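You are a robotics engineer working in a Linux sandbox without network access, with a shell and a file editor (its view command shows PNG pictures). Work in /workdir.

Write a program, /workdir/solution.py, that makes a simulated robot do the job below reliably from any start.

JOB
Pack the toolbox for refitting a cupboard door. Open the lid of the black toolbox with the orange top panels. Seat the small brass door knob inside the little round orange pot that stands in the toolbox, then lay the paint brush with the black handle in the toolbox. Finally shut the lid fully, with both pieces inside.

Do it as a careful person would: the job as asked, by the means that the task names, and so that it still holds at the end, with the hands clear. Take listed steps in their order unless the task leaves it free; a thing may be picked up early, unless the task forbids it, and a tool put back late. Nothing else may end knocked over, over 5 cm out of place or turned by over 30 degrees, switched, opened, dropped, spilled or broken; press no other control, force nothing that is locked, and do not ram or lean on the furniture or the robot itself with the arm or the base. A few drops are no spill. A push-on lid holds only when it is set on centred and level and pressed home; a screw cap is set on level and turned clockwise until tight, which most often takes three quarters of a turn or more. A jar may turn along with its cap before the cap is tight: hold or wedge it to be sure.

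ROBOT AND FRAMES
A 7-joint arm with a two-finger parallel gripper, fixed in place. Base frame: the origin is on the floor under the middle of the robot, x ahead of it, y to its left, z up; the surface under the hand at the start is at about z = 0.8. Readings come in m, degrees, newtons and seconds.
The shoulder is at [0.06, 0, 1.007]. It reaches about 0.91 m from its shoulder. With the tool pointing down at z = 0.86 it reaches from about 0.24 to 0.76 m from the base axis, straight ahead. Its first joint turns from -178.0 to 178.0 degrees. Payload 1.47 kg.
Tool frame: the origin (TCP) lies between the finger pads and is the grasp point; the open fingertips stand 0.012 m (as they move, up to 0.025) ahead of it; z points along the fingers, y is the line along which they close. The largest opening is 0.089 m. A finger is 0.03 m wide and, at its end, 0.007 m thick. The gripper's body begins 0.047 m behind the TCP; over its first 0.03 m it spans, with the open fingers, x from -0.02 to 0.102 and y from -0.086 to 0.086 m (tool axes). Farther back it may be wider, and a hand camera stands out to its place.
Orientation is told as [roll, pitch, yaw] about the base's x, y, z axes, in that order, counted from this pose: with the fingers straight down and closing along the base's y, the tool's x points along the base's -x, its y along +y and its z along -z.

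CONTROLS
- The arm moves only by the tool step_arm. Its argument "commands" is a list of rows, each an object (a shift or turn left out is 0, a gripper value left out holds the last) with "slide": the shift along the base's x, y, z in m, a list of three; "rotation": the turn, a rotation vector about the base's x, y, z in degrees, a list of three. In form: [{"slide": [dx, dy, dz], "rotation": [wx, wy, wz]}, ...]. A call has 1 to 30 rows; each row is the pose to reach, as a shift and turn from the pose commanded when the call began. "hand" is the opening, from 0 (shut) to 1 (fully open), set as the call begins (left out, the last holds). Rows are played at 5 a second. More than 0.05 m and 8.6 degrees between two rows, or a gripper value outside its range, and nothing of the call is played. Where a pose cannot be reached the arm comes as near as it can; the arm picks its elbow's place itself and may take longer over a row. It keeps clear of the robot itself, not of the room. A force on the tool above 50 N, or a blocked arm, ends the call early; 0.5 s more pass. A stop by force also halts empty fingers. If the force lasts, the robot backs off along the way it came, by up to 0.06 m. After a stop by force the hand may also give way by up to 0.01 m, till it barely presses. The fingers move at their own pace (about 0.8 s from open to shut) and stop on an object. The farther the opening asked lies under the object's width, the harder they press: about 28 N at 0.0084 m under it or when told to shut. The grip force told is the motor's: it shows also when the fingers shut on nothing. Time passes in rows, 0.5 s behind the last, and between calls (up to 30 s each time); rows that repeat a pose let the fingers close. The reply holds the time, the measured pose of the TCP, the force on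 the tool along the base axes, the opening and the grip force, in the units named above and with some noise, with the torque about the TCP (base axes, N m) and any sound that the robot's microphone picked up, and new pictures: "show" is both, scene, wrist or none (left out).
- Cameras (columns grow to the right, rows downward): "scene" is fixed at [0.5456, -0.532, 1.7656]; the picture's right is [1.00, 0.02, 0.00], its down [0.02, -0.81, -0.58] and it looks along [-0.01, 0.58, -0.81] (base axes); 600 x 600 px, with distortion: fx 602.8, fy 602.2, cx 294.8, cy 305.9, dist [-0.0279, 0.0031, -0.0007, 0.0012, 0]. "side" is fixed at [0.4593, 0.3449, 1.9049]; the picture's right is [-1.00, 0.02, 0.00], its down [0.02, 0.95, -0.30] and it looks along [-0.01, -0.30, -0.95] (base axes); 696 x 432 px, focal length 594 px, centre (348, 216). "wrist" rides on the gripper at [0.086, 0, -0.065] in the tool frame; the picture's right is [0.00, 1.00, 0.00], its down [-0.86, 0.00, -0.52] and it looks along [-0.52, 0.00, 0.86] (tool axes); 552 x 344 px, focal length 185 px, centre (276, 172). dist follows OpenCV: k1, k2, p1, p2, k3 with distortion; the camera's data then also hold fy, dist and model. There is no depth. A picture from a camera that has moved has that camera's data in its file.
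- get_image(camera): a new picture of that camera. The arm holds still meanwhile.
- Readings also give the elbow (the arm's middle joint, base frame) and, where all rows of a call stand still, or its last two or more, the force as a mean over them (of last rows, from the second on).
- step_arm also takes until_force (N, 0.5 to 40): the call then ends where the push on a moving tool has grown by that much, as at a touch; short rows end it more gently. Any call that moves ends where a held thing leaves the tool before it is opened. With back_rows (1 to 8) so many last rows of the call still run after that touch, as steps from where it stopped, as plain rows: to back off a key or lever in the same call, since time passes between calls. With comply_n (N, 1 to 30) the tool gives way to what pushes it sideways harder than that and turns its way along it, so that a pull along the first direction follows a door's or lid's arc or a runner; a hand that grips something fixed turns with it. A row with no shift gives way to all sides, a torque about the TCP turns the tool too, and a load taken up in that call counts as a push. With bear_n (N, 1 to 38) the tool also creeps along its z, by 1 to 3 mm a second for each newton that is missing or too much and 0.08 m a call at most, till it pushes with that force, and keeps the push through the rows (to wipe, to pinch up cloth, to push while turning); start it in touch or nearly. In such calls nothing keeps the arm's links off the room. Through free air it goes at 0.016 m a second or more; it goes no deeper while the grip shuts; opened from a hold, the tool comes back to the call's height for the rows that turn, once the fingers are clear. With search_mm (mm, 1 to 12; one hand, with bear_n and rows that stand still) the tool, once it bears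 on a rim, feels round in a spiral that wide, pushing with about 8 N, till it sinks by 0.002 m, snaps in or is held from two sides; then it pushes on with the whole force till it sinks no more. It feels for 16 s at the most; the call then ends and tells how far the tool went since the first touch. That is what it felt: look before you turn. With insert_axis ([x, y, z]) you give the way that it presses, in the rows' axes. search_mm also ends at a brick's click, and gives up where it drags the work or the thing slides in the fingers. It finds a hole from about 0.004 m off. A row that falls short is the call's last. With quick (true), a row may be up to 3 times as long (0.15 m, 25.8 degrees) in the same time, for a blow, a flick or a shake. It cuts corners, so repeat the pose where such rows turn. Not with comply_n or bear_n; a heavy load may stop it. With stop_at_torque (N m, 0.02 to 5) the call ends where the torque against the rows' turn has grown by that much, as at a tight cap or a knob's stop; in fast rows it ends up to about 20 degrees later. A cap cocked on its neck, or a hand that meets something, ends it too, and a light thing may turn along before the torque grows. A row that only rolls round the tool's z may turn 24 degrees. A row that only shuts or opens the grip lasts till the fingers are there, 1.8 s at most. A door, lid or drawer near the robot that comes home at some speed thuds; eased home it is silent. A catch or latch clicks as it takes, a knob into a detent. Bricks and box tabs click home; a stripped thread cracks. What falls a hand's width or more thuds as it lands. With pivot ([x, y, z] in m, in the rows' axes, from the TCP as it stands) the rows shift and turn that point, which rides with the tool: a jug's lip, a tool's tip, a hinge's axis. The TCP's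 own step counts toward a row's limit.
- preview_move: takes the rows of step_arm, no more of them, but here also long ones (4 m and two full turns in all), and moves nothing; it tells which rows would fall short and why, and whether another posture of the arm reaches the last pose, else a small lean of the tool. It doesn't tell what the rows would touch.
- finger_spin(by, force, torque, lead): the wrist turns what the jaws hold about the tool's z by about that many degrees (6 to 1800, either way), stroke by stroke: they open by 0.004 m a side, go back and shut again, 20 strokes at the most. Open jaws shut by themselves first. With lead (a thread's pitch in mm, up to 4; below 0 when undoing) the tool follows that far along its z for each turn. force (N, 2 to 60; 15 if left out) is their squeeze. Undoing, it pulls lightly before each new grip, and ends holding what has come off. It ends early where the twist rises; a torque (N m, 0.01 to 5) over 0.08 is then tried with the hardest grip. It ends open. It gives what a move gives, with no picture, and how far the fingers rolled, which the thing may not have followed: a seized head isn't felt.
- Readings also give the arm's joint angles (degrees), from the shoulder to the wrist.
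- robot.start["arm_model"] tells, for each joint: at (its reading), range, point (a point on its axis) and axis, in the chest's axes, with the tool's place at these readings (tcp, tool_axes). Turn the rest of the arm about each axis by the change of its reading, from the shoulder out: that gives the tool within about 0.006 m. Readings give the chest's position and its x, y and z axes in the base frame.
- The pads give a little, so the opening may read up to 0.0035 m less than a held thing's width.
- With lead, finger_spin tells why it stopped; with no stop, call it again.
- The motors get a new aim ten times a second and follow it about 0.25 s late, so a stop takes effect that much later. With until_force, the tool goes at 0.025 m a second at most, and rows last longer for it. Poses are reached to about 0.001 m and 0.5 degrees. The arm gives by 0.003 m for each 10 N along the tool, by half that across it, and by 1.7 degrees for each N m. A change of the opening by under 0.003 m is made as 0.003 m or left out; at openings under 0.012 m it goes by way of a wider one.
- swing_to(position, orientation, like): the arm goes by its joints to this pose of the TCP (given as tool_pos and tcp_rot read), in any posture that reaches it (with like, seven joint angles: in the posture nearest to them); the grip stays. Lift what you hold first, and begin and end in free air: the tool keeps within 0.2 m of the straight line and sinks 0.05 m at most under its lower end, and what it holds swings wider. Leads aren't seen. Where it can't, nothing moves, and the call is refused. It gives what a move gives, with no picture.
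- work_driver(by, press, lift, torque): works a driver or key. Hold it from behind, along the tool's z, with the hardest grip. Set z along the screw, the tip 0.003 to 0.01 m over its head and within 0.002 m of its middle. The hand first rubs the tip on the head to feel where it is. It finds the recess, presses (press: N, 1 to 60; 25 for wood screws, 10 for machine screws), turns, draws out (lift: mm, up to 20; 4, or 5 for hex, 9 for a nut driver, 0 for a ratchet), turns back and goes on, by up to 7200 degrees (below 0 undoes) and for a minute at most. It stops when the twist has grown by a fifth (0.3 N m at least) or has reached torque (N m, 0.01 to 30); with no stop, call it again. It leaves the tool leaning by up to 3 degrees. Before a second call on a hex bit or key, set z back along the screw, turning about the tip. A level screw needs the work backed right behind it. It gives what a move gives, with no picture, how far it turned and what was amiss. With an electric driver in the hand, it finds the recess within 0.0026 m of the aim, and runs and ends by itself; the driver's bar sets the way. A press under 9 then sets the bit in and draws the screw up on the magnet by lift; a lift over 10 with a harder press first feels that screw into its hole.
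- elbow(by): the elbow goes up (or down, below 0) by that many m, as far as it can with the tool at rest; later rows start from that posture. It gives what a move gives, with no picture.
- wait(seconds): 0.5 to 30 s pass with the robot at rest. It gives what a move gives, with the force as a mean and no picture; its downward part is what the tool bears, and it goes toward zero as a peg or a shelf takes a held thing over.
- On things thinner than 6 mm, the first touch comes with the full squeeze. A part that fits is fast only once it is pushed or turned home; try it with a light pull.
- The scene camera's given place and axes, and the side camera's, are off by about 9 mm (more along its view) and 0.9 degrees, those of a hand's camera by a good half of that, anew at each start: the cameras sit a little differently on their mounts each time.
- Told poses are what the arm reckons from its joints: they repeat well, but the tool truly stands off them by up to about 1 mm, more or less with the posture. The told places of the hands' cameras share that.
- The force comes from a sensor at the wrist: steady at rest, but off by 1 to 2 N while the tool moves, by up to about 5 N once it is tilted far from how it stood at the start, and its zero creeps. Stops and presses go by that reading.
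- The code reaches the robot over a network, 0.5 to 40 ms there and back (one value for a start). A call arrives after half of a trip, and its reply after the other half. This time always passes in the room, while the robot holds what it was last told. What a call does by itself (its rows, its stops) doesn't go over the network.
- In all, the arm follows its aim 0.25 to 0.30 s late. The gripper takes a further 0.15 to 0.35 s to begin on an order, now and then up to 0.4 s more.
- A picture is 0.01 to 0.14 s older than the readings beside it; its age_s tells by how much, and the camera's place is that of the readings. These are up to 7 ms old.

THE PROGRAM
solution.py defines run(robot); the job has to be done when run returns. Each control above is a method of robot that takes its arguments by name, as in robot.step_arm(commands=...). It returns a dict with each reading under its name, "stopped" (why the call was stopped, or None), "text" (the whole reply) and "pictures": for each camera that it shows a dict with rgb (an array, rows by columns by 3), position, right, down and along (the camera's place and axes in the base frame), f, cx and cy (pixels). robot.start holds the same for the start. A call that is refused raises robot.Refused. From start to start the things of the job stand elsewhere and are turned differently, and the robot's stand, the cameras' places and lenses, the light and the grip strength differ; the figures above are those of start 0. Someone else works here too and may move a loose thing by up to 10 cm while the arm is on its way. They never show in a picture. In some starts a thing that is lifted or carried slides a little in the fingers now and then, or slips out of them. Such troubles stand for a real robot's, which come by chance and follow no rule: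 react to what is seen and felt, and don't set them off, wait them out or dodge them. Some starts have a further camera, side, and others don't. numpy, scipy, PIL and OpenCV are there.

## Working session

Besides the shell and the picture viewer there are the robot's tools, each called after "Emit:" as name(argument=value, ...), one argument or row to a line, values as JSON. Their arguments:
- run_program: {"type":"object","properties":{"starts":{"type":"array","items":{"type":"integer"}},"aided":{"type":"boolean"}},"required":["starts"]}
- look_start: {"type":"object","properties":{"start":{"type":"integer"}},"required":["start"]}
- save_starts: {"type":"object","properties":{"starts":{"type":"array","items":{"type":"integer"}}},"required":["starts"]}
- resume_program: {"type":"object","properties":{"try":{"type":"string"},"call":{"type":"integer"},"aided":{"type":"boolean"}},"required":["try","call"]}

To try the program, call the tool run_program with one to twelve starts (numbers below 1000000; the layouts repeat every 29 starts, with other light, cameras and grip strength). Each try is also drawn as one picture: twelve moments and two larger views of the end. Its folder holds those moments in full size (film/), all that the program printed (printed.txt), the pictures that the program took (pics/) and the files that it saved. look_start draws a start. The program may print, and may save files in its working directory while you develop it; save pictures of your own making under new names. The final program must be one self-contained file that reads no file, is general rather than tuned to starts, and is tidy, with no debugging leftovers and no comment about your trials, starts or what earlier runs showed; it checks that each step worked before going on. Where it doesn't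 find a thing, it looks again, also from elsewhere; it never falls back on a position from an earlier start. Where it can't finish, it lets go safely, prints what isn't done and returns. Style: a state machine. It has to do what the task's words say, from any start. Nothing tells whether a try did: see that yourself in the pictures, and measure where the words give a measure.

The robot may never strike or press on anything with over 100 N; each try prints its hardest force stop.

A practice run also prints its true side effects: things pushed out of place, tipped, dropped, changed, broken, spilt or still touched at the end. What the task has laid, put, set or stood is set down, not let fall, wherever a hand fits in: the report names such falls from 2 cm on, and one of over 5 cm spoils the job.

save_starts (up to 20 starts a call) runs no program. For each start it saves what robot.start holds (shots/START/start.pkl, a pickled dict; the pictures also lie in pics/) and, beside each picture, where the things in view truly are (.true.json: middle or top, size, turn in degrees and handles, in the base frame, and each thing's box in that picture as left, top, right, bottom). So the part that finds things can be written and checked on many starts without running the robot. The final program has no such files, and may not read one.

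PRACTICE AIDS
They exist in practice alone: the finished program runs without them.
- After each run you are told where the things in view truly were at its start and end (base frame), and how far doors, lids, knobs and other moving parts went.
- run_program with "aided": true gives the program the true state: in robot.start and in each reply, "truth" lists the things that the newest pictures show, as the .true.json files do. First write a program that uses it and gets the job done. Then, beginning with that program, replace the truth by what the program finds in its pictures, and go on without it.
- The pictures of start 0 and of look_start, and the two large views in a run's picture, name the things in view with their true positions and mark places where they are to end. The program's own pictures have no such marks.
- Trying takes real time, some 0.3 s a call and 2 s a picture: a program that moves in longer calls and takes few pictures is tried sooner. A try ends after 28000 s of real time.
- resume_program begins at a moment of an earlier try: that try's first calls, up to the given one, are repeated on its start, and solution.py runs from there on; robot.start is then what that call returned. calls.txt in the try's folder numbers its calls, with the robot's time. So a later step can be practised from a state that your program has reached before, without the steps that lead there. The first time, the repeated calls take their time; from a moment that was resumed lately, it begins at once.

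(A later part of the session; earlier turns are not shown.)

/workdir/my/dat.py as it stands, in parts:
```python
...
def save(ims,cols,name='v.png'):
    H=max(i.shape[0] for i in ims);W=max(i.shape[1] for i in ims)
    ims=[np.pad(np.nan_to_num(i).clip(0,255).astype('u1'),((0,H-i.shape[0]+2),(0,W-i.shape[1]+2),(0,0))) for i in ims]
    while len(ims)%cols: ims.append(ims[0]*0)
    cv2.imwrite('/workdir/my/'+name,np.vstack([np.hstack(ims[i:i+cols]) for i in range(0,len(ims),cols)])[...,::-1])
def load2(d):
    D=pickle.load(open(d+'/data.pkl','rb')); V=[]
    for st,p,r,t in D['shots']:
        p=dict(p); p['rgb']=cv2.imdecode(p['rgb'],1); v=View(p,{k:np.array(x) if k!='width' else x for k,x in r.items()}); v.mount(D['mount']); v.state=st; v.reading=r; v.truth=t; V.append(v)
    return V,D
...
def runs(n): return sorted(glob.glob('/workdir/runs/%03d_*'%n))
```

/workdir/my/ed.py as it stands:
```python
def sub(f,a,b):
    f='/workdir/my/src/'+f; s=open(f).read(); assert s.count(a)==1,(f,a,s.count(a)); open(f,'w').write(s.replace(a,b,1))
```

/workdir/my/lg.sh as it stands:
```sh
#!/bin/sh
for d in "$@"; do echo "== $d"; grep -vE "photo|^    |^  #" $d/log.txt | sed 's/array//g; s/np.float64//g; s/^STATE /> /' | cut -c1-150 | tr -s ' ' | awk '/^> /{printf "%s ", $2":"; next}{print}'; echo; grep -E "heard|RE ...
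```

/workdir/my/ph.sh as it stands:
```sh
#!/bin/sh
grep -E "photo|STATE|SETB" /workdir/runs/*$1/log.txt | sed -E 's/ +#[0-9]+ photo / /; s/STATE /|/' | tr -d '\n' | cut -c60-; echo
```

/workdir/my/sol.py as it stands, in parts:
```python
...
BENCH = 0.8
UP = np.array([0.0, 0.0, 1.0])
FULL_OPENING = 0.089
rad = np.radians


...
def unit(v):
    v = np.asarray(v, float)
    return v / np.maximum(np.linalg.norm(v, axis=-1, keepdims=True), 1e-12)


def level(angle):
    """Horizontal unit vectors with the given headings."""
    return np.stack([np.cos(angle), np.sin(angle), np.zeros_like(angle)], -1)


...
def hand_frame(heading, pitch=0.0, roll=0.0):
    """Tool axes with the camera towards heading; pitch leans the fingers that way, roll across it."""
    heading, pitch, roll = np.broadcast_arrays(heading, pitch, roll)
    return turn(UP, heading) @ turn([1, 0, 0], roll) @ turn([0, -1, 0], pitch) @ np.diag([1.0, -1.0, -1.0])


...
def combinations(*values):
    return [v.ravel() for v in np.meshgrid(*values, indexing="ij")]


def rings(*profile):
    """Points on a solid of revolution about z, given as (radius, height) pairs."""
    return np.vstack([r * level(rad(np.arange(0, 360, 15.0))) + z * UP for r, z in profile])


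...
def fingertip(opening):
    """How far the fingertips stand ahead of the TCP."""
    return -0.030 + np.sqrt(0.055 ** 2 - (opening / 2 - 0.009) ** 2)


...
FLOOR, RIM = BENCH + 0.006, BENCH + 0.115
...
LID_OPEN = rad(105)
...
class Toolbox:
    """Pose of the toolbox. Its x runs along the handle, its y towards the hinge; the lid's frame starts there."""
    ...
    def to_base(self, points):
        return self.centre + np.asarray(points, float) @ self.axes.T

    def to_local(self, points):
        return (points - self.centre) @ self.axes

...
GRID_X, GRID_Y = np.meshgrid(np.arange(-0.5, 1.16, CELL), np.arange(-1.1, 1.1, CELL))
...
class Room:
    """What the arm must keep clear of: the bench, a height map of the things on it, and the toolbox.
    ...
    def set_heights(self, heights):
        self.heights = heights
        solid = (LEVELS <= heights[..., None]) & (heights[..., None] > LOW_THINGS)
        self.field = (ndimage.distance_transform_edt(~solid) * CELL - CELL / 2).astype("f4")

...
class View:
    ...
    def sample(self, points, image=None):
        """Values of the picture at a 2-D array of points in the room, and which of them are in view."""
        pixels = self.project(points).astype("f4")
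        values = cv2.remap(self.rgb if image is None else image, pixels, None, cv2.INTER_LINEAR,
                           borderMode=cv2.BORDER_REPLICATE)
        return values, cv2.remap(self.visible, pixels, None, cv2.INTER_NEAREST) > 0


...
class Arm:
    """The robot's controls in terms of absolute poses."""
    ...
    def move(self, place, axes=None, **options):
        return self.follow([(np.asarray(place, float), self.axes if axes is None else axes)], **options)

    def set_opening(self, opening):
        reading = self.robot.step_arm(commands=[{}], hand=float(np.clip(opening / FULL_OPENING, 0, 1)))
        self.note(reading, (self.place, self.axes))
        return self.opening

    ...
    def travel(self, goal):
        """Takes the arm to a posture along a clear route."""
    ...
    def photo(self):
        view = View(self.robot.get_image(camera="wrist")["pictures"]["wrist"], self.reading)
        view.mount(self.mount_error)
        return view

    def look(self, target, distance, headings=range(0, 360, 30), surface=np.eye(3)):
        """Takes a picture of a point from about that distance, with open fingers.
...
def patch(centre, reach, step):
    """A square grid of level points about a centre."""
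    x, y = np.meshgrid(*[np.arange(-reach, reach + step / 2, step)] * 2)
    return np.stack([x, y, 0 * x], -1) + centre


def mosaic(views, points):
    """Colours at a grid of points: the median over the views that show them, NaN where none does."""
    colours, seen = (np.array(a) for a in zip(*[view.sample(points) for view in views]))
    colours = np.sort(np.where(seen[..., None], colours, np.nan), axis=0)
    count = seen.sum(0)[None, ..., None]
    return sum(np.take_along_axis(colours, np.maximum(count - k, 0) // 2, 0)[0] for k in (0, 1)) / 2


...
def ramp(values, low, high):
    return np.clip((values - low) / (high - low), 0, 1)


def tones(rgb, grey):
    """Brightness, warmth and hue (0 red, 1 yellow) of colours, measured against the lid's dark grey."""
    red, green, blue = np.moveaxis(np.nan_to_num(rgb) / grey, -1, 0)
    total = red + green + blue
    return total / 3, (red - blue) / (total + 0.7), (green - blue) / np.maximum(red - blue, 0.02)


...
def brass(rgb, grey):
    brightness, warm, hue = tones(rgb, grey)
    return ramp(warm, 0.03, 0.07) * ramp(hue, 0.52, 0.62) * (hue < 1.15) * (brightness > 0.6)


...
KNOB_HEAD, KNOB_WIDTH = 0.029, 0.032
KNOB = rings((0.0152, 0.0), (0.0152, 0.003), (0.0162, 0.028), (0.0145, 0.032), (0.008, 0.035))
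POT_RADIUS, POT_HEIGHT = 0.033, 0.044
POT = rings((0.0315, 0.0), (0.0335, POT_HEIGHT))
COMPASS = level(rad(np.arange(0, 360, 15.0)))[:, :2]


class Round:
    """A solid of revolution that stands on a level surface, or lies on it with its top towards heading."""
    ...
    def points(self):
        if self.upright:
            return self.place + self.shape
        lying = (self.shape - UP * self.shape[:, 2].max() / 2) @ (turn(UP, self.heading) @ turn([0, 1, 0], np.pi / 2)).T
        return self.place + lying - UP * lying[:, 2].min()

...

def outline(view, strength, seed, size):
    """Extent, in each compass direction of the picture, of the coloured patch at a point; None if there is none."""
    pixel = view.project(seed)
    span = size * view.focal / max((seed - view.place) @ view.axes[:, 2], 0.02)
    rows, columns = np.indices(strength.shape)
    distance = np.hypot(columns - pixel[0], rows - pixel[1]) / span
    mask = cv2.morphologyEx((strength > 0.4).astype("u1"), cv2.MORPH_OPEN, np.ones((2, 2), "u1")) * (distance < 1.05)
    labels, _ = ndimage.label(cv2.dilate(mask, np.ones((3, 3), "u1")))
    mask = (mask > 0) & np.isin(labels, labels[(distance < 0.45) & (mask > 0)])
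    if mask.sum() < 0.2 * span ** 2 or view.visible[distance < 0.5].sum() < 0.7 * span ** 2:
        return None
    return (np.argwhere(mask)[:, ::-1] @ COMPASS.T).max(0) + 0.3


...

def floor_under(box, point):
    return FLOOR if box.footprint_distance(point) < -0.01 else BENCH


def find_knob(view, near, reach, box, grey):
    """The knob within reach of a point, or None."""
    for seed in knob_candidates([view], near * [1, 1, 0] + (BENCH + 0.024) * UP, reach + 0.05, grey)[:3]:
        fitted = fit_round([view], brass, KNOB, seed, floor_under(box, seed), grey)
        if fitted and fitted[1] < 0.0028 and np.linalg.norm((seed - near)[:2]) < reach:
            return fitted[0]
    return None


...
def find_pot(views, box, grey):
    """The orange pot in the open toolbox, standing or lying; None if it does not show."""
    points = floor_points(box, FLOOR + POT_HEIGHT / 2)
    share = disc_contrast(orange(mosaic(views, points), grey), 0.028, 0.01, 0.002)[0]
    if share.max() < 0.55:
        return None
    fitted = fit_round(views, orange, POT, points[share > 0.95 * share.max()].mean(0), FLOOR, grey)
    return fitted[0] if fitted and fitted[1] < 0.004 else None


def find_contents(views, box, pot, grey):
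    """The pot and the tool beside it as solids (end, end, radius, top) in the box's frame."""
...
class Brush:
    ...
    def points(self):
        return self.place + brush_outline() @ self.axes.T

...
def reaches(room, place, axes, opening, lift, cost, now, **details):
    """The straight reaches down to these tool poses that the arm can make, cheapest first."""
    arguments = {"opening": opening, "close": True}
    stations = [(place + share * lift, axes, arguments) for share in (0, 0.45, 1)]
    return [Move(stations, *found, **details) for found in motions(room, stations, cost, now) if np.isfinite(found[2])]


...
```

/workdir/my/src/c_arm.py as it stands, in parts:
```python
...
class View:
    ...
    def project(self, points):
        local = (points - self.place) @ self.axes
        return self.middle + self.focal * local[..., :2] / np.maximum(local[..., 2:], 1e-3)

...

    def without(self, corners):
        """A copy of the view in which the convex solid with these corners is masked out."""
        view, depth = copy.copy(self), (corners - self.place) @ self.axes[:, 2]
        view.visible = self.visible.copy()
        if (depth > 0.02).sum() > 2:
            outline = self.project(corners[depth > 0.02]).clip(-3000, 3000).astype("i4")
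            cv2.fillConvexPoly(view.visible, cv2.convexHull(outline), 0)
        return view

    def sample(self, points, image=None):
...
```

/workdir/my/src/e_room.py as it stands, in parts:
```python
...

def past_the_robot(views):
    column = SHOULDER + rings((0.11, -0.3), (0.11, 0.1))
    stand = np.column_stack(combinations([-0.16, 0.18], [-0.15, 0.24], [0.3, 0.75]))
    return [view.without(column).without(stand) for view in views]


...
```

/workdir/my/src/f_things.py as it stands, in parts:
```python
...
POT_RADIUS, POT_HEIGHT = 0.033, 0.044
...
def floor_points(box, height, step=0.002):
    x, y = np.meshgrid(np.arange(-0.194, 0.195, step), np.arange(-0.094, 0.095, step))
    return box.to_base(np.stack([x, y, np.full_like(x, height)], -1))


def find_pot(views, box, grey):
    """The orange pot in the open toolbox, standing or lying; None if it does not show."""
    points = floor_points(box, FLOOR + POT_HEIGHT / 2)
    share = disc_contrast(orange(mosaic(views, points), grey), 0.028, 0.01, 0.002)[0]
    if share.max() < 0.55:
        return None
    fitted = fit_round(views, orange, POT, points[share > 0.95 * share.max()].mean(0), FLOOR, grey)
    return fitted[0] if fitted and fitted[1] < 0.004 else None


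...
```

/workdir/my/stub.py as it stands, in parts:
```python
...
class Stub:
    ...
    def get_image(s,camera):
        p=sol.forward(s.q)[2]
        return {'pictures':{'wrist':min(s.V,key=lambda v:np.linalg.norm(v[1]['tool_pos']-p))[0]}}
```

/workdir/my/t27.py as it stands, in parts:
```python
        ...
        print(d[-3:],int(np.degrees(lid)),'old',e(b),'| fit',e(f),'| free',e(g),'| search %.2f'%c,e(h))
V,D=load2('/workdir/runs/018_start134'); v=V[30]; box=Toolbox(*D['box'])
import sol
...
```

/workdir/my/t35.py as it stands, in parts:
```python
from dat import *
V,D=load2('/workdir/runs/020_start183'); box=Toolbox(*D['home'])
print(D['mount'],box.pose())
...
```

View /workdir/my/v1.png

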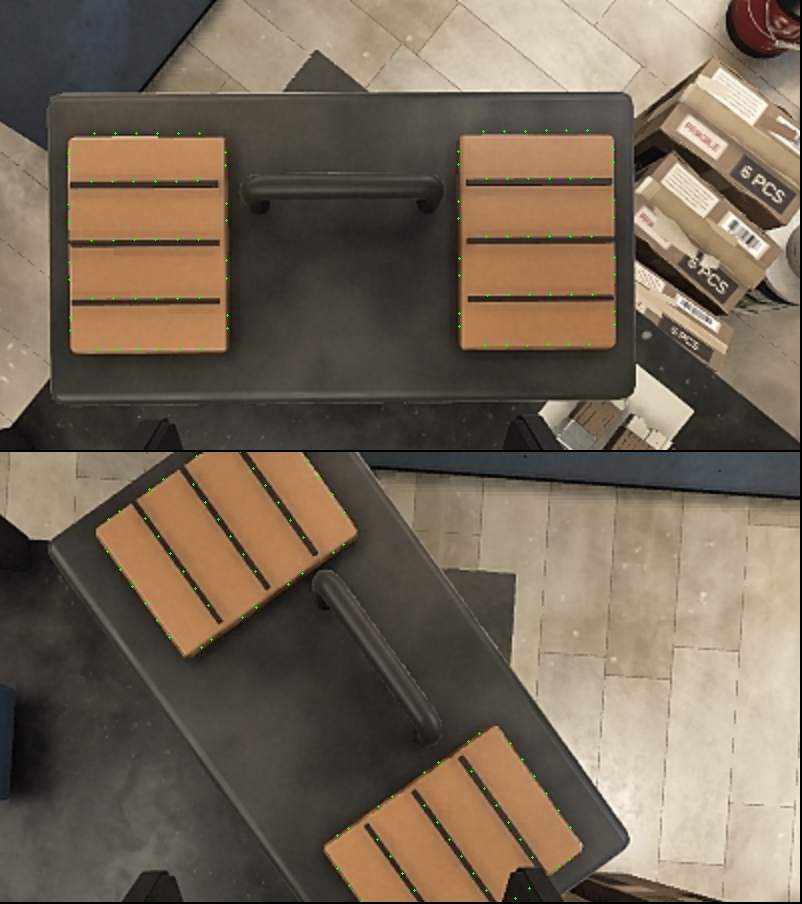

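View /workdir/my/v.png

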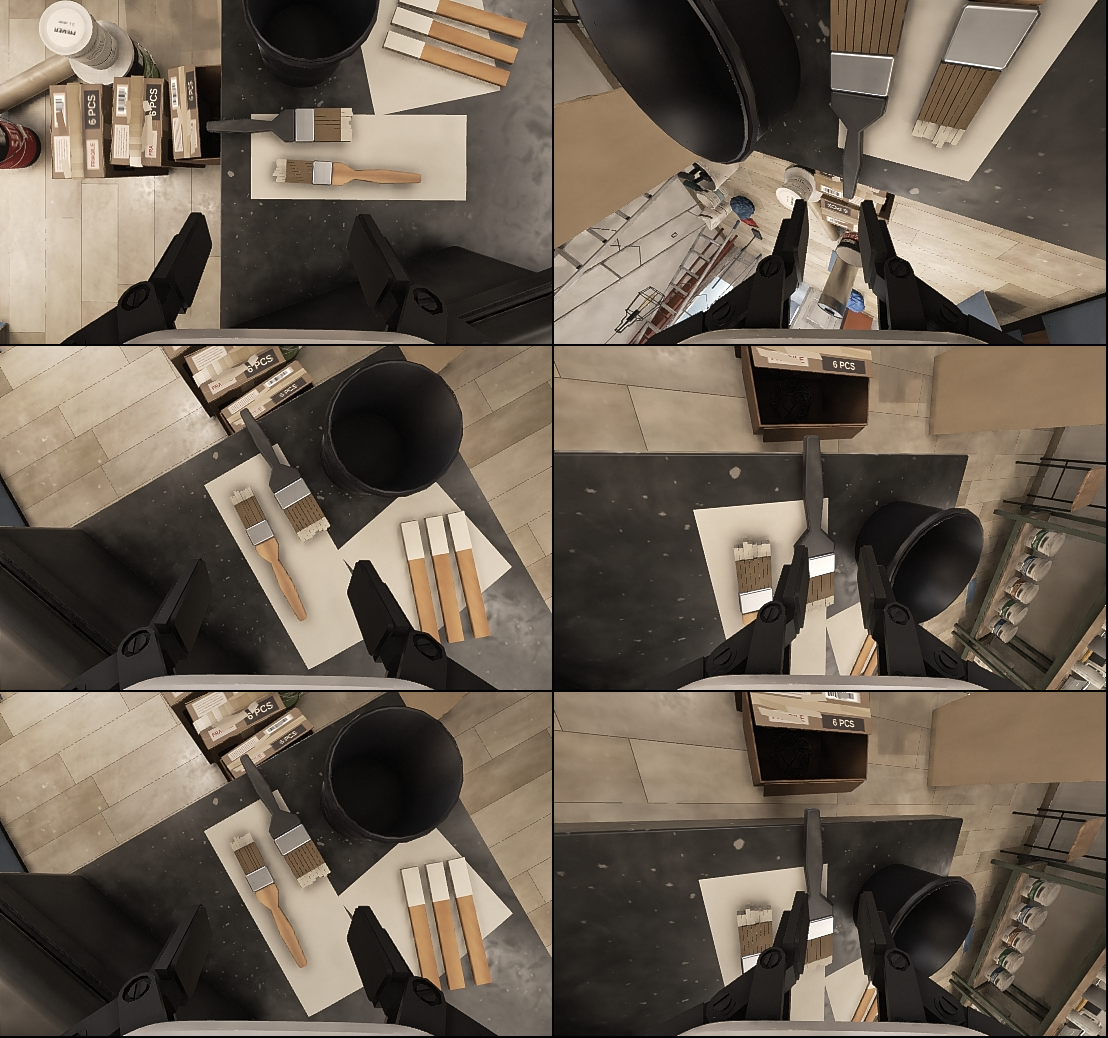

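```bash
cd /workdir/my; ls -d /workdir/runs/*start{2,31,60,89,118,147}; ./ph.sh 017_start118 2>/dev/null; ./ph.sh 018_start118 2>/dev/null; ./lg.sh /workdir/runs/01?_start118 | cut -c1-150 | head -30; python - <<'E'
from dat import *
d=glob.glob('/workdir/runs/01?_start118')[-1]; V,D=load2(d); I=[v for v in V if v.state=='inspect'][:4]; print(D['box'])
print([t for t in I[0].truth])
save([v.rgb for v in I],2)
E
```

```text
/workdir/runs/005_start2
/workdir/runs/006_start2
/workdir/runs/010_start60
/workdir/runs/018_start118

0|open_lid 21 22|inspect 23 24|fetch_knob 25 26|seat_knob

== /workdir/runs/018_start118
survey: open_lid: grip [0. 0. 0. 0. 0.] 0.2029726450519081
in place True
in place True
inspect: pot [0.115 0.065 0.806] False knob share 0.0 brush [None, None]
fetch_knob: knob [0.741 0.469 0.8 ] [0.74 0.47 0.8 ] pitch 42.0
seat_knob: 
[ 0.5425 -0.1026  6.1908]
[{'name': 'toolbox lid', 'centre': [0.558, 0.058, 1.022], 'handles': [[0.562, 0.107, 1.04]], 'moves': 'turns', 'axis': [-1.0, 0.09, 0.0], 'pivot': [0.554, 0.011, 0.917], 'now': 105.0, 'shut_open': [0.0, 105.0]}, {'name': 'cupboard knob', 'centre': [0.741, 0.47, 0.817], 'size': [0.032, 0.03, 0.035], 'yaw': -3.0, 'tilt': 0, 'foot_top_z': [0.8, 0.835]}, {'name': 'back box', 'centre': [0.665, -0.049, 0.838], 'size': [0.068, 0.063, 0.044], 'yaw': 102.0, 'tilt': 89, 'foot_top_z': [0.794, 0.881]}, {'name': 'paint brush', 'centre': [0.459, 0.345, 0.808], 'size': [0.222, 0.05, 0.016], 'yaw': -178.0, 'tilt': 0, 'foot_top_z': [0.8, 0.816]}, {'name': 'toolbox', 'centre': [0.543, -0.102, 0.857], 'size': [0.426, 0.226, 0.115], 'yaw': -5.0, 'tilt': 0, 'foot_top_z': [0.8, 0.915]}, {'name': 'cross screwdriver', 'centre': [0.626, -0.116, 0.821], 'size': [0.204, 0.034, 0.031], 'yaw': -24.0, 'tilt': 22, 'foot_top_z': [0.8, 0.842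], 'handles': [[0.574, -0.093, 0.821]]}, {'name': 'ultrasonic bath start button', 'centre': [0.864, 0.037, 0.881], 'handles': [[0.864, 0.037, 0.886]], 'moves': 'slides', 'axis': [0.0, 0.0, -1.0], 'now': -0.0, 'shut_open': [0.0, 0.004]}, {'name': 'paint brush', 'centre': [0.449, 0.28, 0.808], 'size': [0.222, 0.035, 0.016], 'yaw': 177.0, 'tilt': 0, 'foot_top_z': [0.8, 0.816]}, {'name': 'paper strip', 'centre': [0.47, 0.307, 0.8], 'corners': [[0.3, 0.375, 0.8], [0.3, 0.24, 0.8], [0.64, 0.239, 0.8], [0.64, 0.374, 0.8]], 'top_z': 0.801, 'own_corners': [[0.64, 0.239, 0.8], [0.64, 0.374, 0.8], [0.3, 0.375, 0.8], [0.3, 0.24, 0.8]], 'lies_open': 1.0}]ls: cannot access '/workdir/runs/*start31': No such file or directory
ls: cannot access '/workdir/runs/*start89': No such file or directory
ls: cannot access '/workdir/runs/*start147': No such file or directory
```

View /workdir/my/v.png

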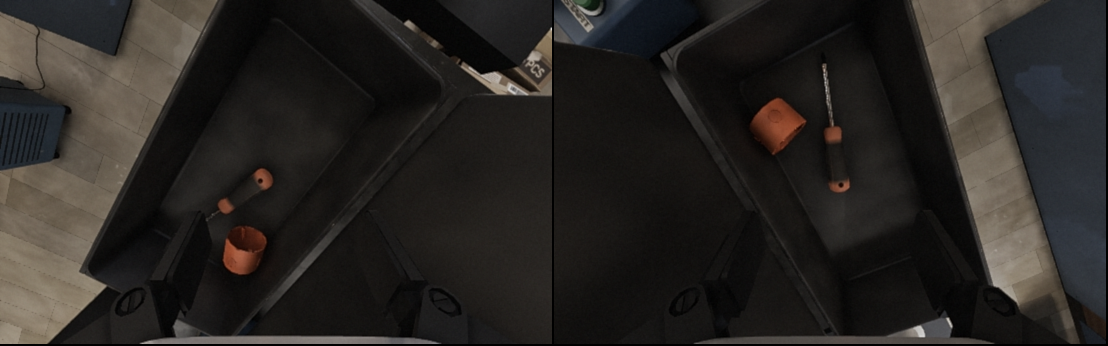

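```bash
cd /workdir/my; sed -n 50,66p /workdir/runs/018_start118/calls.txt | cut -c1-110; python - <<'E'
from dat import *
V,D=load2('/workdir/runs/018_start118'); print(D['mount'].tolist(),D['grey'].tolist(),D['box'].tolist())
box=Toolbox(*D['box'],LID_OPEN); I=[v for v in V if v.state=='inspect']; p=find_pot(I,box,D['grey']); print(box.to_local(p.place),np.degrees(p.heading-box.yaw)%360); print(find_contents(I,box,p,D['grey']))
E
cat > exp1.py <<'E'
def log(*a): print(*a)
def run(robot):
    room=Room(); room.set_heights(np.full(GRID_X.shape,BENCH)); box=room.box=Toolbox(0.5425,-0.1026,6.1908,LID_OPEN); arm=Arm(robot,room)
    arm.set_opening(0)
    c=np.array([0.117,0.064,FLOOR]); h=box.yaw+rad(197)
    for side in (1,-1):
      for pitch in (10,20,30):
        axes=hand_frame(box.yaw+rad(17)+side*np.pi/2,rad(pitch)*side)
        tip=box.to_base(c)+0.035*level(h)+0.052*UP; place=tip-fingertip(0)*axes[:,2]
        m=reaches(room,place[None],axes[None],0.0,0.12*UP,np.zeros(1),arm.q)
        if m: break
      if m: break
    m=m[0]; arm.travel(m.posture); arm.move(m.place,m.axes,until_force=5); arm.photo()
    for k in range(4):
        arm.move(arm.place-0.012*level(h)+0.001*UP,until_force=5); print(arm.stopped,[(t['centre'],t['tilt']) for t in robot.get_image(camera='wrist')['truth'] if t['name']=='back box'])
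    arm.move(arm.place+0.12*UP); arm.look(box.to_base([.1,0,FLOOR]),.3)
    print([(t['centre'],t['tilt']) for t in robot.get_image(camera='wrist')['truth'] if t['name']=='back box'])
E
cat sol.py exp1.py > /workdir/solution.py
```

```text
50 55.3 s swing_to
51 55.3 s get_image
52 57.3 s step_arm
53 58.5 s step_arm
54 70.9 s step_arm
55 72.3 s step_arm
56 73.2 s step_arm
57 73.3 s get_image
58 74.6 s swing_to
59 76.0 s swing_to
60 77.8 s swing_to
61 80.3 s swing_to
62 82.0 s step_arm
63 82.1 s get_image
64 84.1 s swing_to
65 86.0 s swing_to
66 86.0 s get_image
[-0.0033909941941964172, 0.00030931992989263605, -0.0003441308814645789, -0.00401454945761336, -0.004337560947827937, -0.0006216931867011272] [47.713623046875, 44.6064453125, 42.2265625] [0.5424995506062124, -0.10261082105920216, 6.190766181305007]
[0.1148 0.0648 0.806 ] 200.89368880065425
[(array([0.1354, 0.0727, 0.8395]), array([0.0943, 0.057 , 0.8395]), 0.034, np.float64(0.873)), (array([ 0.0754, -0.0019,  0.822 ]), array([-0.0065,  0.0233,  0.822 ]), 0.0165, 0.915), (array([0.0313, 0.0117, 0.822 ]), array([ 0.1747, -0.0325,  0.822 ]), 0.004, 0.915)]
```

Emit:
resume_program(
  try="018_start118",
  call=66,
  aided=true,
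)

```text
start 118: the program ran to its end; ended at 107 s after 18 calls; force stops 0; side effects: none; picture: runs/021_start118/film.png
truly, at the start (base frame, m): toolbox lid middle [0.543, -0.103, 0.935], turned to -0.0 degrees (shut 0.0, open 105.0); cupboard knob middle [0.741, 0.47, 0.817], turned -3.0 degrees; paint brush middle [0.459, 0.345, 0.808], turned -178.0 degrees; toolbox middle [0.543, -0.103, 0.857], turned -5.0 degrees
truly, at the end (base frame, m): toolbox lid middle [0.558, 0.058, 1.022], turned to 105.0 degrees (shut 0.0, open 105.0); cupboard knob middle [0.741, 0.47, 0.817], turned -3.0 degrees; back box middle [0.71, -0.053, 0.838], turned 82.0 degrees; paint brush middle [0.459, 0.345, 0.808], turned -178.0 degrees; toolbox middle [0.543, -0.102, 0.857], turned -5.0 degrees; cross screwdriver middle [0.626, -0.116, 0.821], turned -24.0 degrees; ultrasonic bath start button middle [0.864, 0.037, 0.881], slid to -0.0 (shut 0.0, open 0.004); ultrasonic bath plug middle [0.97, -0.158, 0.93], turned -180.0 degrees; ultrasonic bath cord middle [0.987, -0.104, 0.829]; ultrasonic bath middle [0.946, 0.029, 0.855], turned -178.0 degrees
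truly, parts that move: toolbox lid turns from 0 (shut) to 105 (open) degrees: -0 at the start, -0 to 105 on the way, 105 at the end; ultrasonic bath start button slides from 0 (shut) to 4 (open) mm: -0 at the start, -0 to -0 on the way, -0 at the end; fuse tester switch turns from 0 (shut) to 56 (open) degrees: -0 at the start, -0 to -0 on the way, -0 at the end
None [([0.676, -0.049, 0.838], 86)]
None [([0.688, -0.05, 0.838], 86)]
None [([0.7, -0.051, 0.838], 84)]
None [([0.712, -0.052, 0.839], 84)]
[([0.71, -0.053, 0.838], 86)]
```

```bash
cd /workdir/my; cat > t36.py <<'E'
from dat import *
ims=[]
for d,idx in (('020_start195',(32,33,34)),('020_start183',(63,64,65,66)),('018_start134',(30,))):
    V,D=load2('/workdir/runs/'+d)
    for i in idx:
        t=[t for t in V[i].truth if 'knob' in t['name']]
        if not t: continue
        t=t[0]; c=np.array(t['centre']); print(d,i,t['yaw'],t['tilt'],np.linalg.norm(V[i].place-c).round(3),np.degrees(np.arccos(unit(V[i].place-c)[2])).round())
        col=mosaic([V[i]],patch(c,.035,.00025)); 
        b,w,h=tones(col,D['grey'])
        ims+= [255*(col/255)**.7, np.dstack([255*brass(col,D['grey'])]*3)]
save(ims,4)
E
python t36.py
```

```text
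020_start195 32 -14.0 90 0.297 8.0
020_start195 33 -14.0 90 0.218 17.0
020_start195 34 -163.0 90 0.138 31.0
020_start183 63 32.0 90 0.31 25.0
020_start183 64 32.0 90 0.281 1.0
020_start183 65 32.0 90 0.199 4.0
020_start183 66 -11.0 90 0.115 10.0
018_start134 30 178.0 90 0.277 15.0
```

View /workdir/my/v.png

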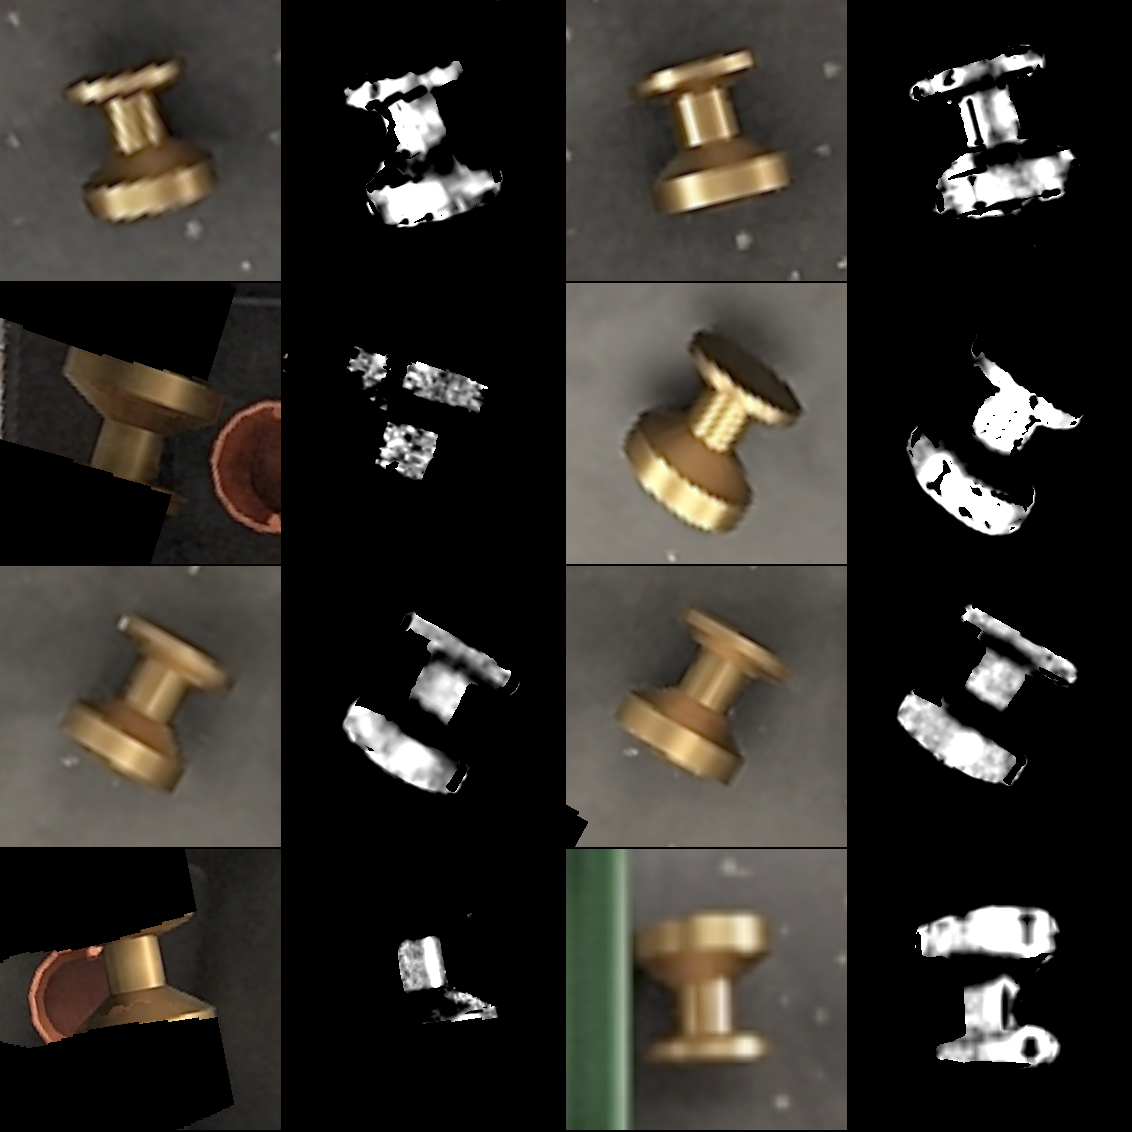

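```bash
cd /workdir/my; cp -r src src_v2; cp sol.py sol_v2.py; cat > /tmp/e2.py <<'E'
from ed import sub
s=open('src/f_things.py').read()
i,j=s.index('def outline(view'),s.index('def floor_under')
s=s[:i]+'''def silhouette(view, solid, grid):
    """Mask of the points of a level, square grid that the solid covers in a view."""
    rays = solid.points() - view.place
    hits = view.place + rays * (grid[0, 0, 2] - view.place[2]) / rays[:, 2:]
    circles = (16 * (hits - grid[0, 0])[:, :2] / (grid[0, 1, 0] - grid[0, 0, 0])).astype("i4").reshape(-1, RING, 2)
    mask = np.zeros(grid.shape[:2], "f4")
    for pair in zip(circles, circles[1:]):
        cv2.fillConvexPoly(mask, cv2.convexHull(np.vstack(pair)), 1, shift=4)
    return mask


def fit_round(views, shape, seed, floor, grey):
    """Fits a standing or lying solid to the warm-coloured patch at a point in the views.

    Returns the solid and the share that it and the patch have in common.
    """
    size, headings = np.abs(shape[:, 0]).max(), [None, *rad(np.arange(0, 360, 15))]
    for _ in range(2):
        grid, best = patch(seed, 2.4 * size, size / 20), (-np.inf,)
        near = np.linalg.norm(grid - seed, axis=-1) / size
        samples = [view.sample(grid) for view in views]
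        patches = [ramp(tones(colours, grey)[1], 0.03, 0.075).astype("f4") * seen for colours, seen in samples]
        for heading in headings:
            solid = Round(shape, [*seed[:2], floor], heading)
            masks = [silhouette(view, solid, grid) for view in views]
            score = sum(cv2.filter2D(warm - 0.5 * seen.astype("f4"), -1, mask, borderType=cv2.BORDER_CONSTANT)
                        for warm, (_, seen), mask in zip(patches, samples, masks))
            score = np.where(near < 0.9, score, -np.inf) * (1.05 if solid.upright else 1)
            if score.max() > best[0]:
                best = (score.max(), grid.reshape(-1, 3)[score.argmax()], heading, masks)
        _, seed, heading, masks = best
        headings = [None] + ([] if heading is None else list(heading + rad(np.arange(-12, 13, 3))))
    common = sum((warm * mask).sum() for warm, mask in zip(patches, masks))
    either = sum(np.maximum(warm * (near < 1.7), mask).sum() for warm, mask in zip(patches, masks))
    return Round(shape, [*seed[:2], floor], heading), common / either


'''+s[j:]
open('src/f_things.py','w').write(s)
sub('f_things.py','KNOB = rings((0.0152, 0.0), (0.0152, 0.003), (0.0162, 0.028), (0.0145, 0.032), (0.008, 0.035))','KNOB = rings((0.015, 0.0), (0.015, 0.003), (0.006, 0.004), (0.006, 0.017), (0.016, 0.025), (0.016, 0.032), (0.008, 0.035))')
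sub('f_things.py','COMPASS = level(rad(np.arange(0, 360, 15.0)))[:, :2]\n','')
sub('a_head.py','level(rad(np.arange(0, 360, 15.0))) + z * UP','level(2 * np.pi * np.arange(RING) / RING) + z * UP')
sub('a_head.py','FULL_OPENING = 0.089\n','FULL_OPENING = 0.089\nRING = 24\n')
sub('f_things.py','''        fitted = fit_round([view], brass, KNOB, seed, floor_under(box, seed), grey)
        if fitted and fitted[1] < 0.0028 and np.linalg.norm((seed - near)[:2]) < reach:
            return fitted[0]''','''        knob, share = fit_round([view], KNOB, seed, floor_under(box, seed), grey)
        if share > 0.5 and np.linalg.norm((seed - near)[:2]) < reach:
            return knob''')
sub('f_things.py','''    fitted = fit_round(views, orange, POT, points[share > 0.95 * share.max()].mean(0), FLOOR, grey)
    return fitted[0] if fitted and fitted[1] < 0.004 else None''','''    pot, share = fit_round(views, POT, points[share > 0.95 * share.max()].mean(0), FLOOR, grey)
    return pot if share > 0.5 else None''')
E
PYTHONPATH=. python /tmp/e2.py; ./mk.sh; cat > t37.py <<'E'
from dat import *
import sol, sol_v2 as old
S=[]; fr=sol.fit_round
def spy(*a): r=fr(*a); S.append(r[1]); return r
sol.fit_round=spy
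far=Toolbox(9,9,0); E=[];t0=time.time()
for d in runs(16)+runs(17)+runs(18)+runs(19)+runs(20):
    V,D=load2(d)
    for i,v in enumerate(V):
        t=[t for t in v.truth or [] if 'knob' in t['name']]
        if not t or v.state=='survey': continue
        t=t[0]; c=np.array(t['centre'])
        if c[2]>.82 or np.linalg.norm(c-v.place)>.4 or not v.sample(patch(c,.025,.01))[1].all(): continue
        if v.state[:5] not in('fetch','prepa'): continue
        S.clear(); k=find_knob(v,c,.05,far,D['grey']); o=old.find_knob(v,c,.05,far,D['grey'])
        e=[None if x is None else np.linalg.norm((x.place-c)[:2])*1000 for x in (k,o)]
        if k is None or t['tilt'] or not k.upright or e[0]>3 or S[-1]<.7: print(d[-12:],i,'tilt',t['tilt'],t['yaw'],k and k.heading is not None and round(np.degrees(k.heading)%360),np.round(S,2),[x and round(x,1) for x in e],'dist %.2f'%np.linalg.norm(c-v.place))
        if k and o: E.append(e+[S[-1]])
print(len(E),np.percentile(E,[5,50,90,100],axis=0),time.time()-t0)
E
python t37.py
```

```text
017_start102 25 tilt 0 -3.0 False [0.69] [np.float64(4.0), np.float64(2.7)] dist 0.29
017_start102 26 tilt 0 -3.0 False [0.73] [np.float64(3.1), np.float64(2.8)] dist 0.22
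017_start107 25 tilt 0 -130.0 False [0.72] [np.float64(3.4), np.float64(2.4)] dist 0.29
017_start107 26 tilt 0 -130.0 False [0.7] [np.float64(3.4), np.float64(1.9)] dist 0.23
017_start112 25 tilt 0 105.0 False [0.7] [np.float64(4.1), np.float64(3.0)] dist 0.28
017_start112 26 tilt 0 105.0 False [0.72] [np.float64(3.3), np.float64(1.8)] dist 0.21
017_start113 25 tilt 0 176.0 False [0.67] [np.float64(2.8), np.float64(2.4)] dist 0.28
017_start114 25 tilt 0 89.0 False [0.81] [np.float64(3.5), np.float64(2.8)] dist 0.28
018_start118 26 tilt 0 -3.0 False [0.7] [np.float64(2.3), np.float64(0.7)] dist 0.22
018_start134 30 tilt 90 178.0 270 [0.77] [np.float64(2.7), np.float64(3.2)] dist 0.28
019_start145 28 tilt 0 109.0 False [0.68] [np.float64(2.4), np.float64(2.0)] dist 0.29
019_start146 28 tilt 0 18.0 False [0.69] [np.float64(2.6), np.float64(3.7)] dist 0.28
019_start158 27 tilt 0 -129.0 False [0.69] [np.float64(2.9), np.float64(2.2)] dist 0.28
020_start179 28 tilt 0 -49.0 False [0.65] [np.float64(3.7), np.float64(2.1)] dist 0.29
020_start183 63 tilt 90 32.0 120 [0.89] [np.float64(2.1), np.float64(5.2)] dist 0.31
020_start183 64 tilt 90 32.0 120 [0.84] [np.float64(1.5), np.float64(1.6)] dist 0.28
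020_start183 65 tilt 90 32.0 123 [0.85] [np.float64(2.2), np.float64(4.2)] dist 0.20
020_start185 21 tilt 0 -31.0 False [0.76] [np.float64(3.0), np.float64(2.5)] dist 0.29
020_start192 32 tilt 0 -126.0 False [0.67] [np.float64(3.4), np.float64(2.0)] dist 0.28
020_start192 33 tilt 0 -126.0 False [0.77] [np.float64(3.4), np.float64(4.7)] dist 0.21
020_start195 32 tilt 90 -14.0 75 [0.84] [np.float64(0.4), np.float64(1.4)] dist 0.30
020_start195 33 tilt 90 -14.0 78 [0.79] [np.float64(0.7), np.float64(5.0)] dist 0.22
57 [[0.542  0.713  0.6797]
 [2.01   2.4108 0.752 ]
 [3.4176 3.9474 0.8118]
 [4.1231 5.171  0.8909]] 12.288744926452637
```

```bash
cd /workdir/my; cat > t38.py <<'E'
from dat import *
import sol, sol_v2 as old, itertools
S=[]; fr=sol.fit_round
def spy(*a): r=fr(*a); S.append(r[1]); return r
sol.fit_round=spy
E={'i':[],'s':[]};t0=time.time(); G=[]
for d in runs(17)+runs(18)+runs(19)+runs(20):
    V,D=load2(d)
    for st,g in itertools.groupby(enumerate(V),lambda a:a[1].state):
        g=list(g); vs=[v for _,v in g]
        if st[:4] not in('insp','stow','seat','lay_'): continue
        t=[t for v in vs for t in v.truth or [] if 'back box' in t['name']]; tb=[t for v in vs for t in v.truth or [] if t['name']=='toolbox']
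        if not t or not tb: continue
        t=t[0]; c=np.array(t['centre']); box=Toolbox(*tb[0]['centre'][:2],rad(tb[0]['yaw']),LID_OPEN)
        kn=[k for v in vs for k in v.truth or [] if 'knob' in k['name'] and np.linalg.norm(k['centre']-c)<.02]
        S.clear(); k=find_pot(vs,box,D['grey']); o=old.find_pot(vs,box,D['grey'])
        e=[None if x is None else round(float(np.linalg.norm((x.place-c)[:2])*1000),1) for x in (k,o)]
        if k is None and (o or st[0]=='i') or k and (t['tilt']>5 or not k.upright or e[0]>3.5 or S[-1]<.7): print(d[-12:],st,g[0][0],'tilt',t['tilt'],t['yaw'],k and k.heading is not None and round(np.degrees(k.heading)%360),np.round(S,2),e)
        if k and o: E['i' if st[0]=='i' else 's'].append(e+[S[-1]])
        if st[0]=='i' and k and k.upright: G.append((d[-12:],g[0][0],vs,k,D['grey'],kn[0]['tilt'] if kn else None))
for e in E.values(): print(len(e),np.percentile(e,[5,50,90,100],axis=0),time.time()-t0)
pickle.dump(G,open('/tmp/pots.pkl','wb'))
E
python t38.py
```

```text
017_start102 inspect 23 tilt 0 72.0 None [0.4] [None, 1.3]
017_start109 inspect 23 tilt 0 86.0 None [0.4] [None, 1.1]
017_start109 seat_knob 27 tilt 0 86.0 False [0.69] [3.3, 0.9]
017_start109 inspect 33 tilt 0 88.0 False [0.61] [3.2, 1.5]
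017_start114 inspect 23 tilt 0 177.0 False [0.73] [4.6, 3.6]
017_start115 inspect 33 tilt 0 -80.0 None [0.4] [None, 1.3]
018_start118 inspect 23 tilt 89 102.0 18 [0.83] [2.6, 2.2]
018_start134 inspect 23 tilt 0 36.0 False [0.81] [3.9, 2.2]
018_start134 inspect 28 tilt 0 36.0 None [0.39] [None, 0.9]
018_start135 inspect 28 tilt 0 -8.0 None [0.43] [None, 1.8]
018_start140 inspect 23 tilt 0 12.0 None [0.44] [None, 1.0]
019_start145 inspect 26 tilt 0 -90.0 None [0.49] [None, 1.6]
019_start146 inspect 26 tilt 0 43.0 None [0.41] [None, 2.5]
019_start146 inspect 31 tilt 0 44.0 None [0.41] [None, 3.2]
019_start146 stow 35 tilt 0 44.0 False [0.7] [1.5, 3.5]
019_start146 inspect 36 tilt 0 44.0 None [0.41] [None, 2.3]
019_start162 inspect 26 tilt 0 -162.0 None [0.4] [None, 1.3]
019_start162 stow 30 tilt 0 -162.0 False [0.67] [4.3, 2.5]
019_start162 inspect 31 tilt 0 -164.0 False [0.85] [3.8, 3.7]
019_start162 inspect 36 tilt 0 -164.0 False [0.86] [4.1, 3.4]
020_start179 inspect 26 tilt 0 44.0 None [0.41] [None, 2.5]
020_start179 stow 30 tilt 0 44.0 False [0.75] [3.6, 2.2]
020_start179 inspect 31 tilt 0 44.0 None [0.41] [None, 2.5]
020_start179 inspect 36 tilt 0 44.0 None [0.42] [None, 3.0]
020_start182 inspect 26 tilt 0 84.0 None [0.4] [None, 2.6]
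020_start183 inspect 23 tilt 0 -51.0 None [0.44] [None, 3.5]
020_start183 inspect 37 tilt 0 -85.0 False [0.75] [4.0, 3.7]
020_start183 inspect 41 tilt 0 -85.0 False [0.76] [3.8, 3.5]
020_start183 stow 66 tilt 0 -85.0 False [0.62] [13.0, None]
020_start183 inspect 97 tilt 0 -86.0 False [0.78] [3.7, 2.9]
020_start186 inspect 26 tilt 0 43.0 None [0.41] [None, 2.8]
020_start186 stow 35 tilt 0 53.0 False [0.68] [2.4, 3.3]
020_start192 inspect 30 tilt 0 36.0 False [0.81] [4.2, 3.1]
020_start192 inspect 35 tilt 0 36.0 None [0.39] [None, 2.3]
020_start192 inspect 40 tilt 0 36.0 None [0.38] [None, 1.8]
020_start193 inspect 35 tilt 0 -6.0 None [0.43] [None, 1.1]
020_start193 inspect 40 tilt 0 -6.0 None [0.39] [None, 1.5]
020_start195 inspect 65 tilt 0 92.0 None [0.46] [None, 2.0]
48 [[0.57   1.035  0.7437]
 [2.2    2.2    0.8489]
 [3.83   3.33   0.8928]
 [4.6    3.7    0.9176]] 19.553147315979004
24 [[0.83   0.975  0.6851]
 [2.15   2.2    0.7803]
 [3.44   3.3    0.882 ]
 [4.3    3.6    0.9077]] 19.553481101989746
```

```bash
cd /workdir/my; cat > /tmp/e3.py <<'E'
from ed import sub
sub('c_arm.py','''    def without(self, corners):
        """A copy of the view in which the convex solid with these corners is masked out."""
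        view, depth = copy.copy(self), (corners - self.place) @ self.axes[:, 2]
        view.visible = self.visible.copy()
        if (depth > 0.02).sum() > 2:
            outline = self.project(corners[depth > 0.02]).clip(-3000, 3000).astype("i4")
            cv2.fillConvexPoly(view.visible, cv2.convexHull(outline), 0)
        return view
''','''    def masked(self, corners, inside):
        """A copy of the view that shows only what is inside, or else outside, the convex outline of these points."""
        view, depth = copy.copy(self), (corners - self.place) @ self.axes[:, 2]
        covered = np.zeros_like(self.visible)
        if (depth > 0.02).sum() > 2:
            outline = self.project(corners[depth > 0.02]).clip(-3000, 3000).astype("i4")
            cv2.fillConvexPoly(covered, cv2.convexHull(outline), 1)
        view.visible = self.visible * (covered == inside)
        return view

    def without(self, corners):
        return self.masked(corners, False)
''')
sub('e_room.py','def past_the_robot(views):','''def into_the_box(views, box):
    mouth = box.to_base(np.column_stack(combinations(np.linspace(-0.2, 0.2, 21), np.linspace(-0.1, 0.1, 11), [RIM])))
    return [view.masked(mouth, True) for view in views]


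def past_the_robot(views):''')
sub('f_things.py','''    points = floor_points(box, FLOOR + POT_HEIGHT / 2)
''','''    views, points = into_the_box(views, box), floor_points(box, FLOOR + POT_HEIGHT / 2)
''')
E
PYTHONPATH=. python /tmp/e3.py; ./mk.sh; sed -i 's/e\[0\]>3.5 or/e[0]>4.5 or/' t38.py; python t38.py
```

```text
017_start102 inspect 23 tilt 0 72.0 None [0.4] [None, 1.3]
017_start109 inspect 23 tilt 0 86.0 None [0.4] [None, 1.1]
017_start109 seat_knob 27 tilt 0 86.0 False [0.69] [3.3, 0.9]
017_start109 inspect 33 tilt 0 88.0 False [0.61] [3.2, 1.5]
017_start114 inspect 23 tilt 0 177.0 False [0.73] [4.6, 3.6]
017_start115 inspect 33 tilt 0 -80.0 None [0.4] [None, 1.3]
018_start118 inspect 23 tilt 89 102.0 18 [0.83] [2.6, 2.2]
018_start134 inspect 28 tilt 0 36.0 None [0.39] [None, 0.9]
018_start135 inspect 28 tilt 0 -8.0 None [0.43] [None, 1.8]
018_start140 inspect 23 tilt 0 12.0 None [0.44] [None, 1.0]
019_start145 inspect 26 tilt 0 -90.0 None [0.49] [None, 1.6]
019_start146 inspect 26 tilt 0 43.0 None [0.41] [None, 2.5]
019_start146 inspect 31 tilt 0 44.0 None [0.41] [None, 3.2]
019_start146 stow 35 tilt 0 44.0 False [0.7] [1.5, 3.5]
019_start146 inspect 36 tilt 0 44.0 None [0.41] [None, 2.3]
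019_start162 inspect 26 tilt 0 -162.0 None [0.4] [None, 1.3]
019_start162 stow 30 tilt 0 -162.0 False [0.67] [4.3, 2.5]
020_start179 inspect 26 tilt 0 44.0 None [0.41] [None, 2.5]
020_start179 inspect 31 tilt 0 44.0 None [0.41] [None, 2.5]
020_start179 inspect 36 tilt 0 44.0 None [0.42] [None, 3.0]
020_start182 inspect 26 tilt 0 84.0 None [0.4] [None, 2.6]
020_start183 inspect 23 tilt 0 -51.0 None [0.44] [None, 3.5]
020_start183 stow 66 tilt 0 -85.0 False [0.62] [13.0, None]
020_start186 inspect 26 tilt 0 43.0 None [0.41] [None, 2.8]
020_start186 stow 35 tilt 0 53.0 False [0.68] [2.4, 3.3]
020_start192 inspect 35 tilt 0 36.0 None [0.39] [None, 2.3]
020_start192 inspect 40 tilt 0 36.0 None [0.38] [None, 1.8]
020_start193 inspect 35 tilt 0 -6.0 None [0.43] [None, 1.1]
020_start193 inspect 40 tilt 0 -6.0 None [0.39] [None, 1.5]
020_start195 inspect 65 tilt 0 92.0 None [0.46] [None, 2.0]
48 [[0.57   1.035  0.7437]
 [2.2    2.2    0.8489]
 [3.83   3.33   0.8928]
 [4.6    3.7    0.9176]] 19.405807495117188
24 [[0.83   0.975  0.6851]
 [2.15   2.2    0.7803]
 [3.44   3.3    0.882 ]
 [4.3    3.6    0.9077]] 19.406022548675537
```

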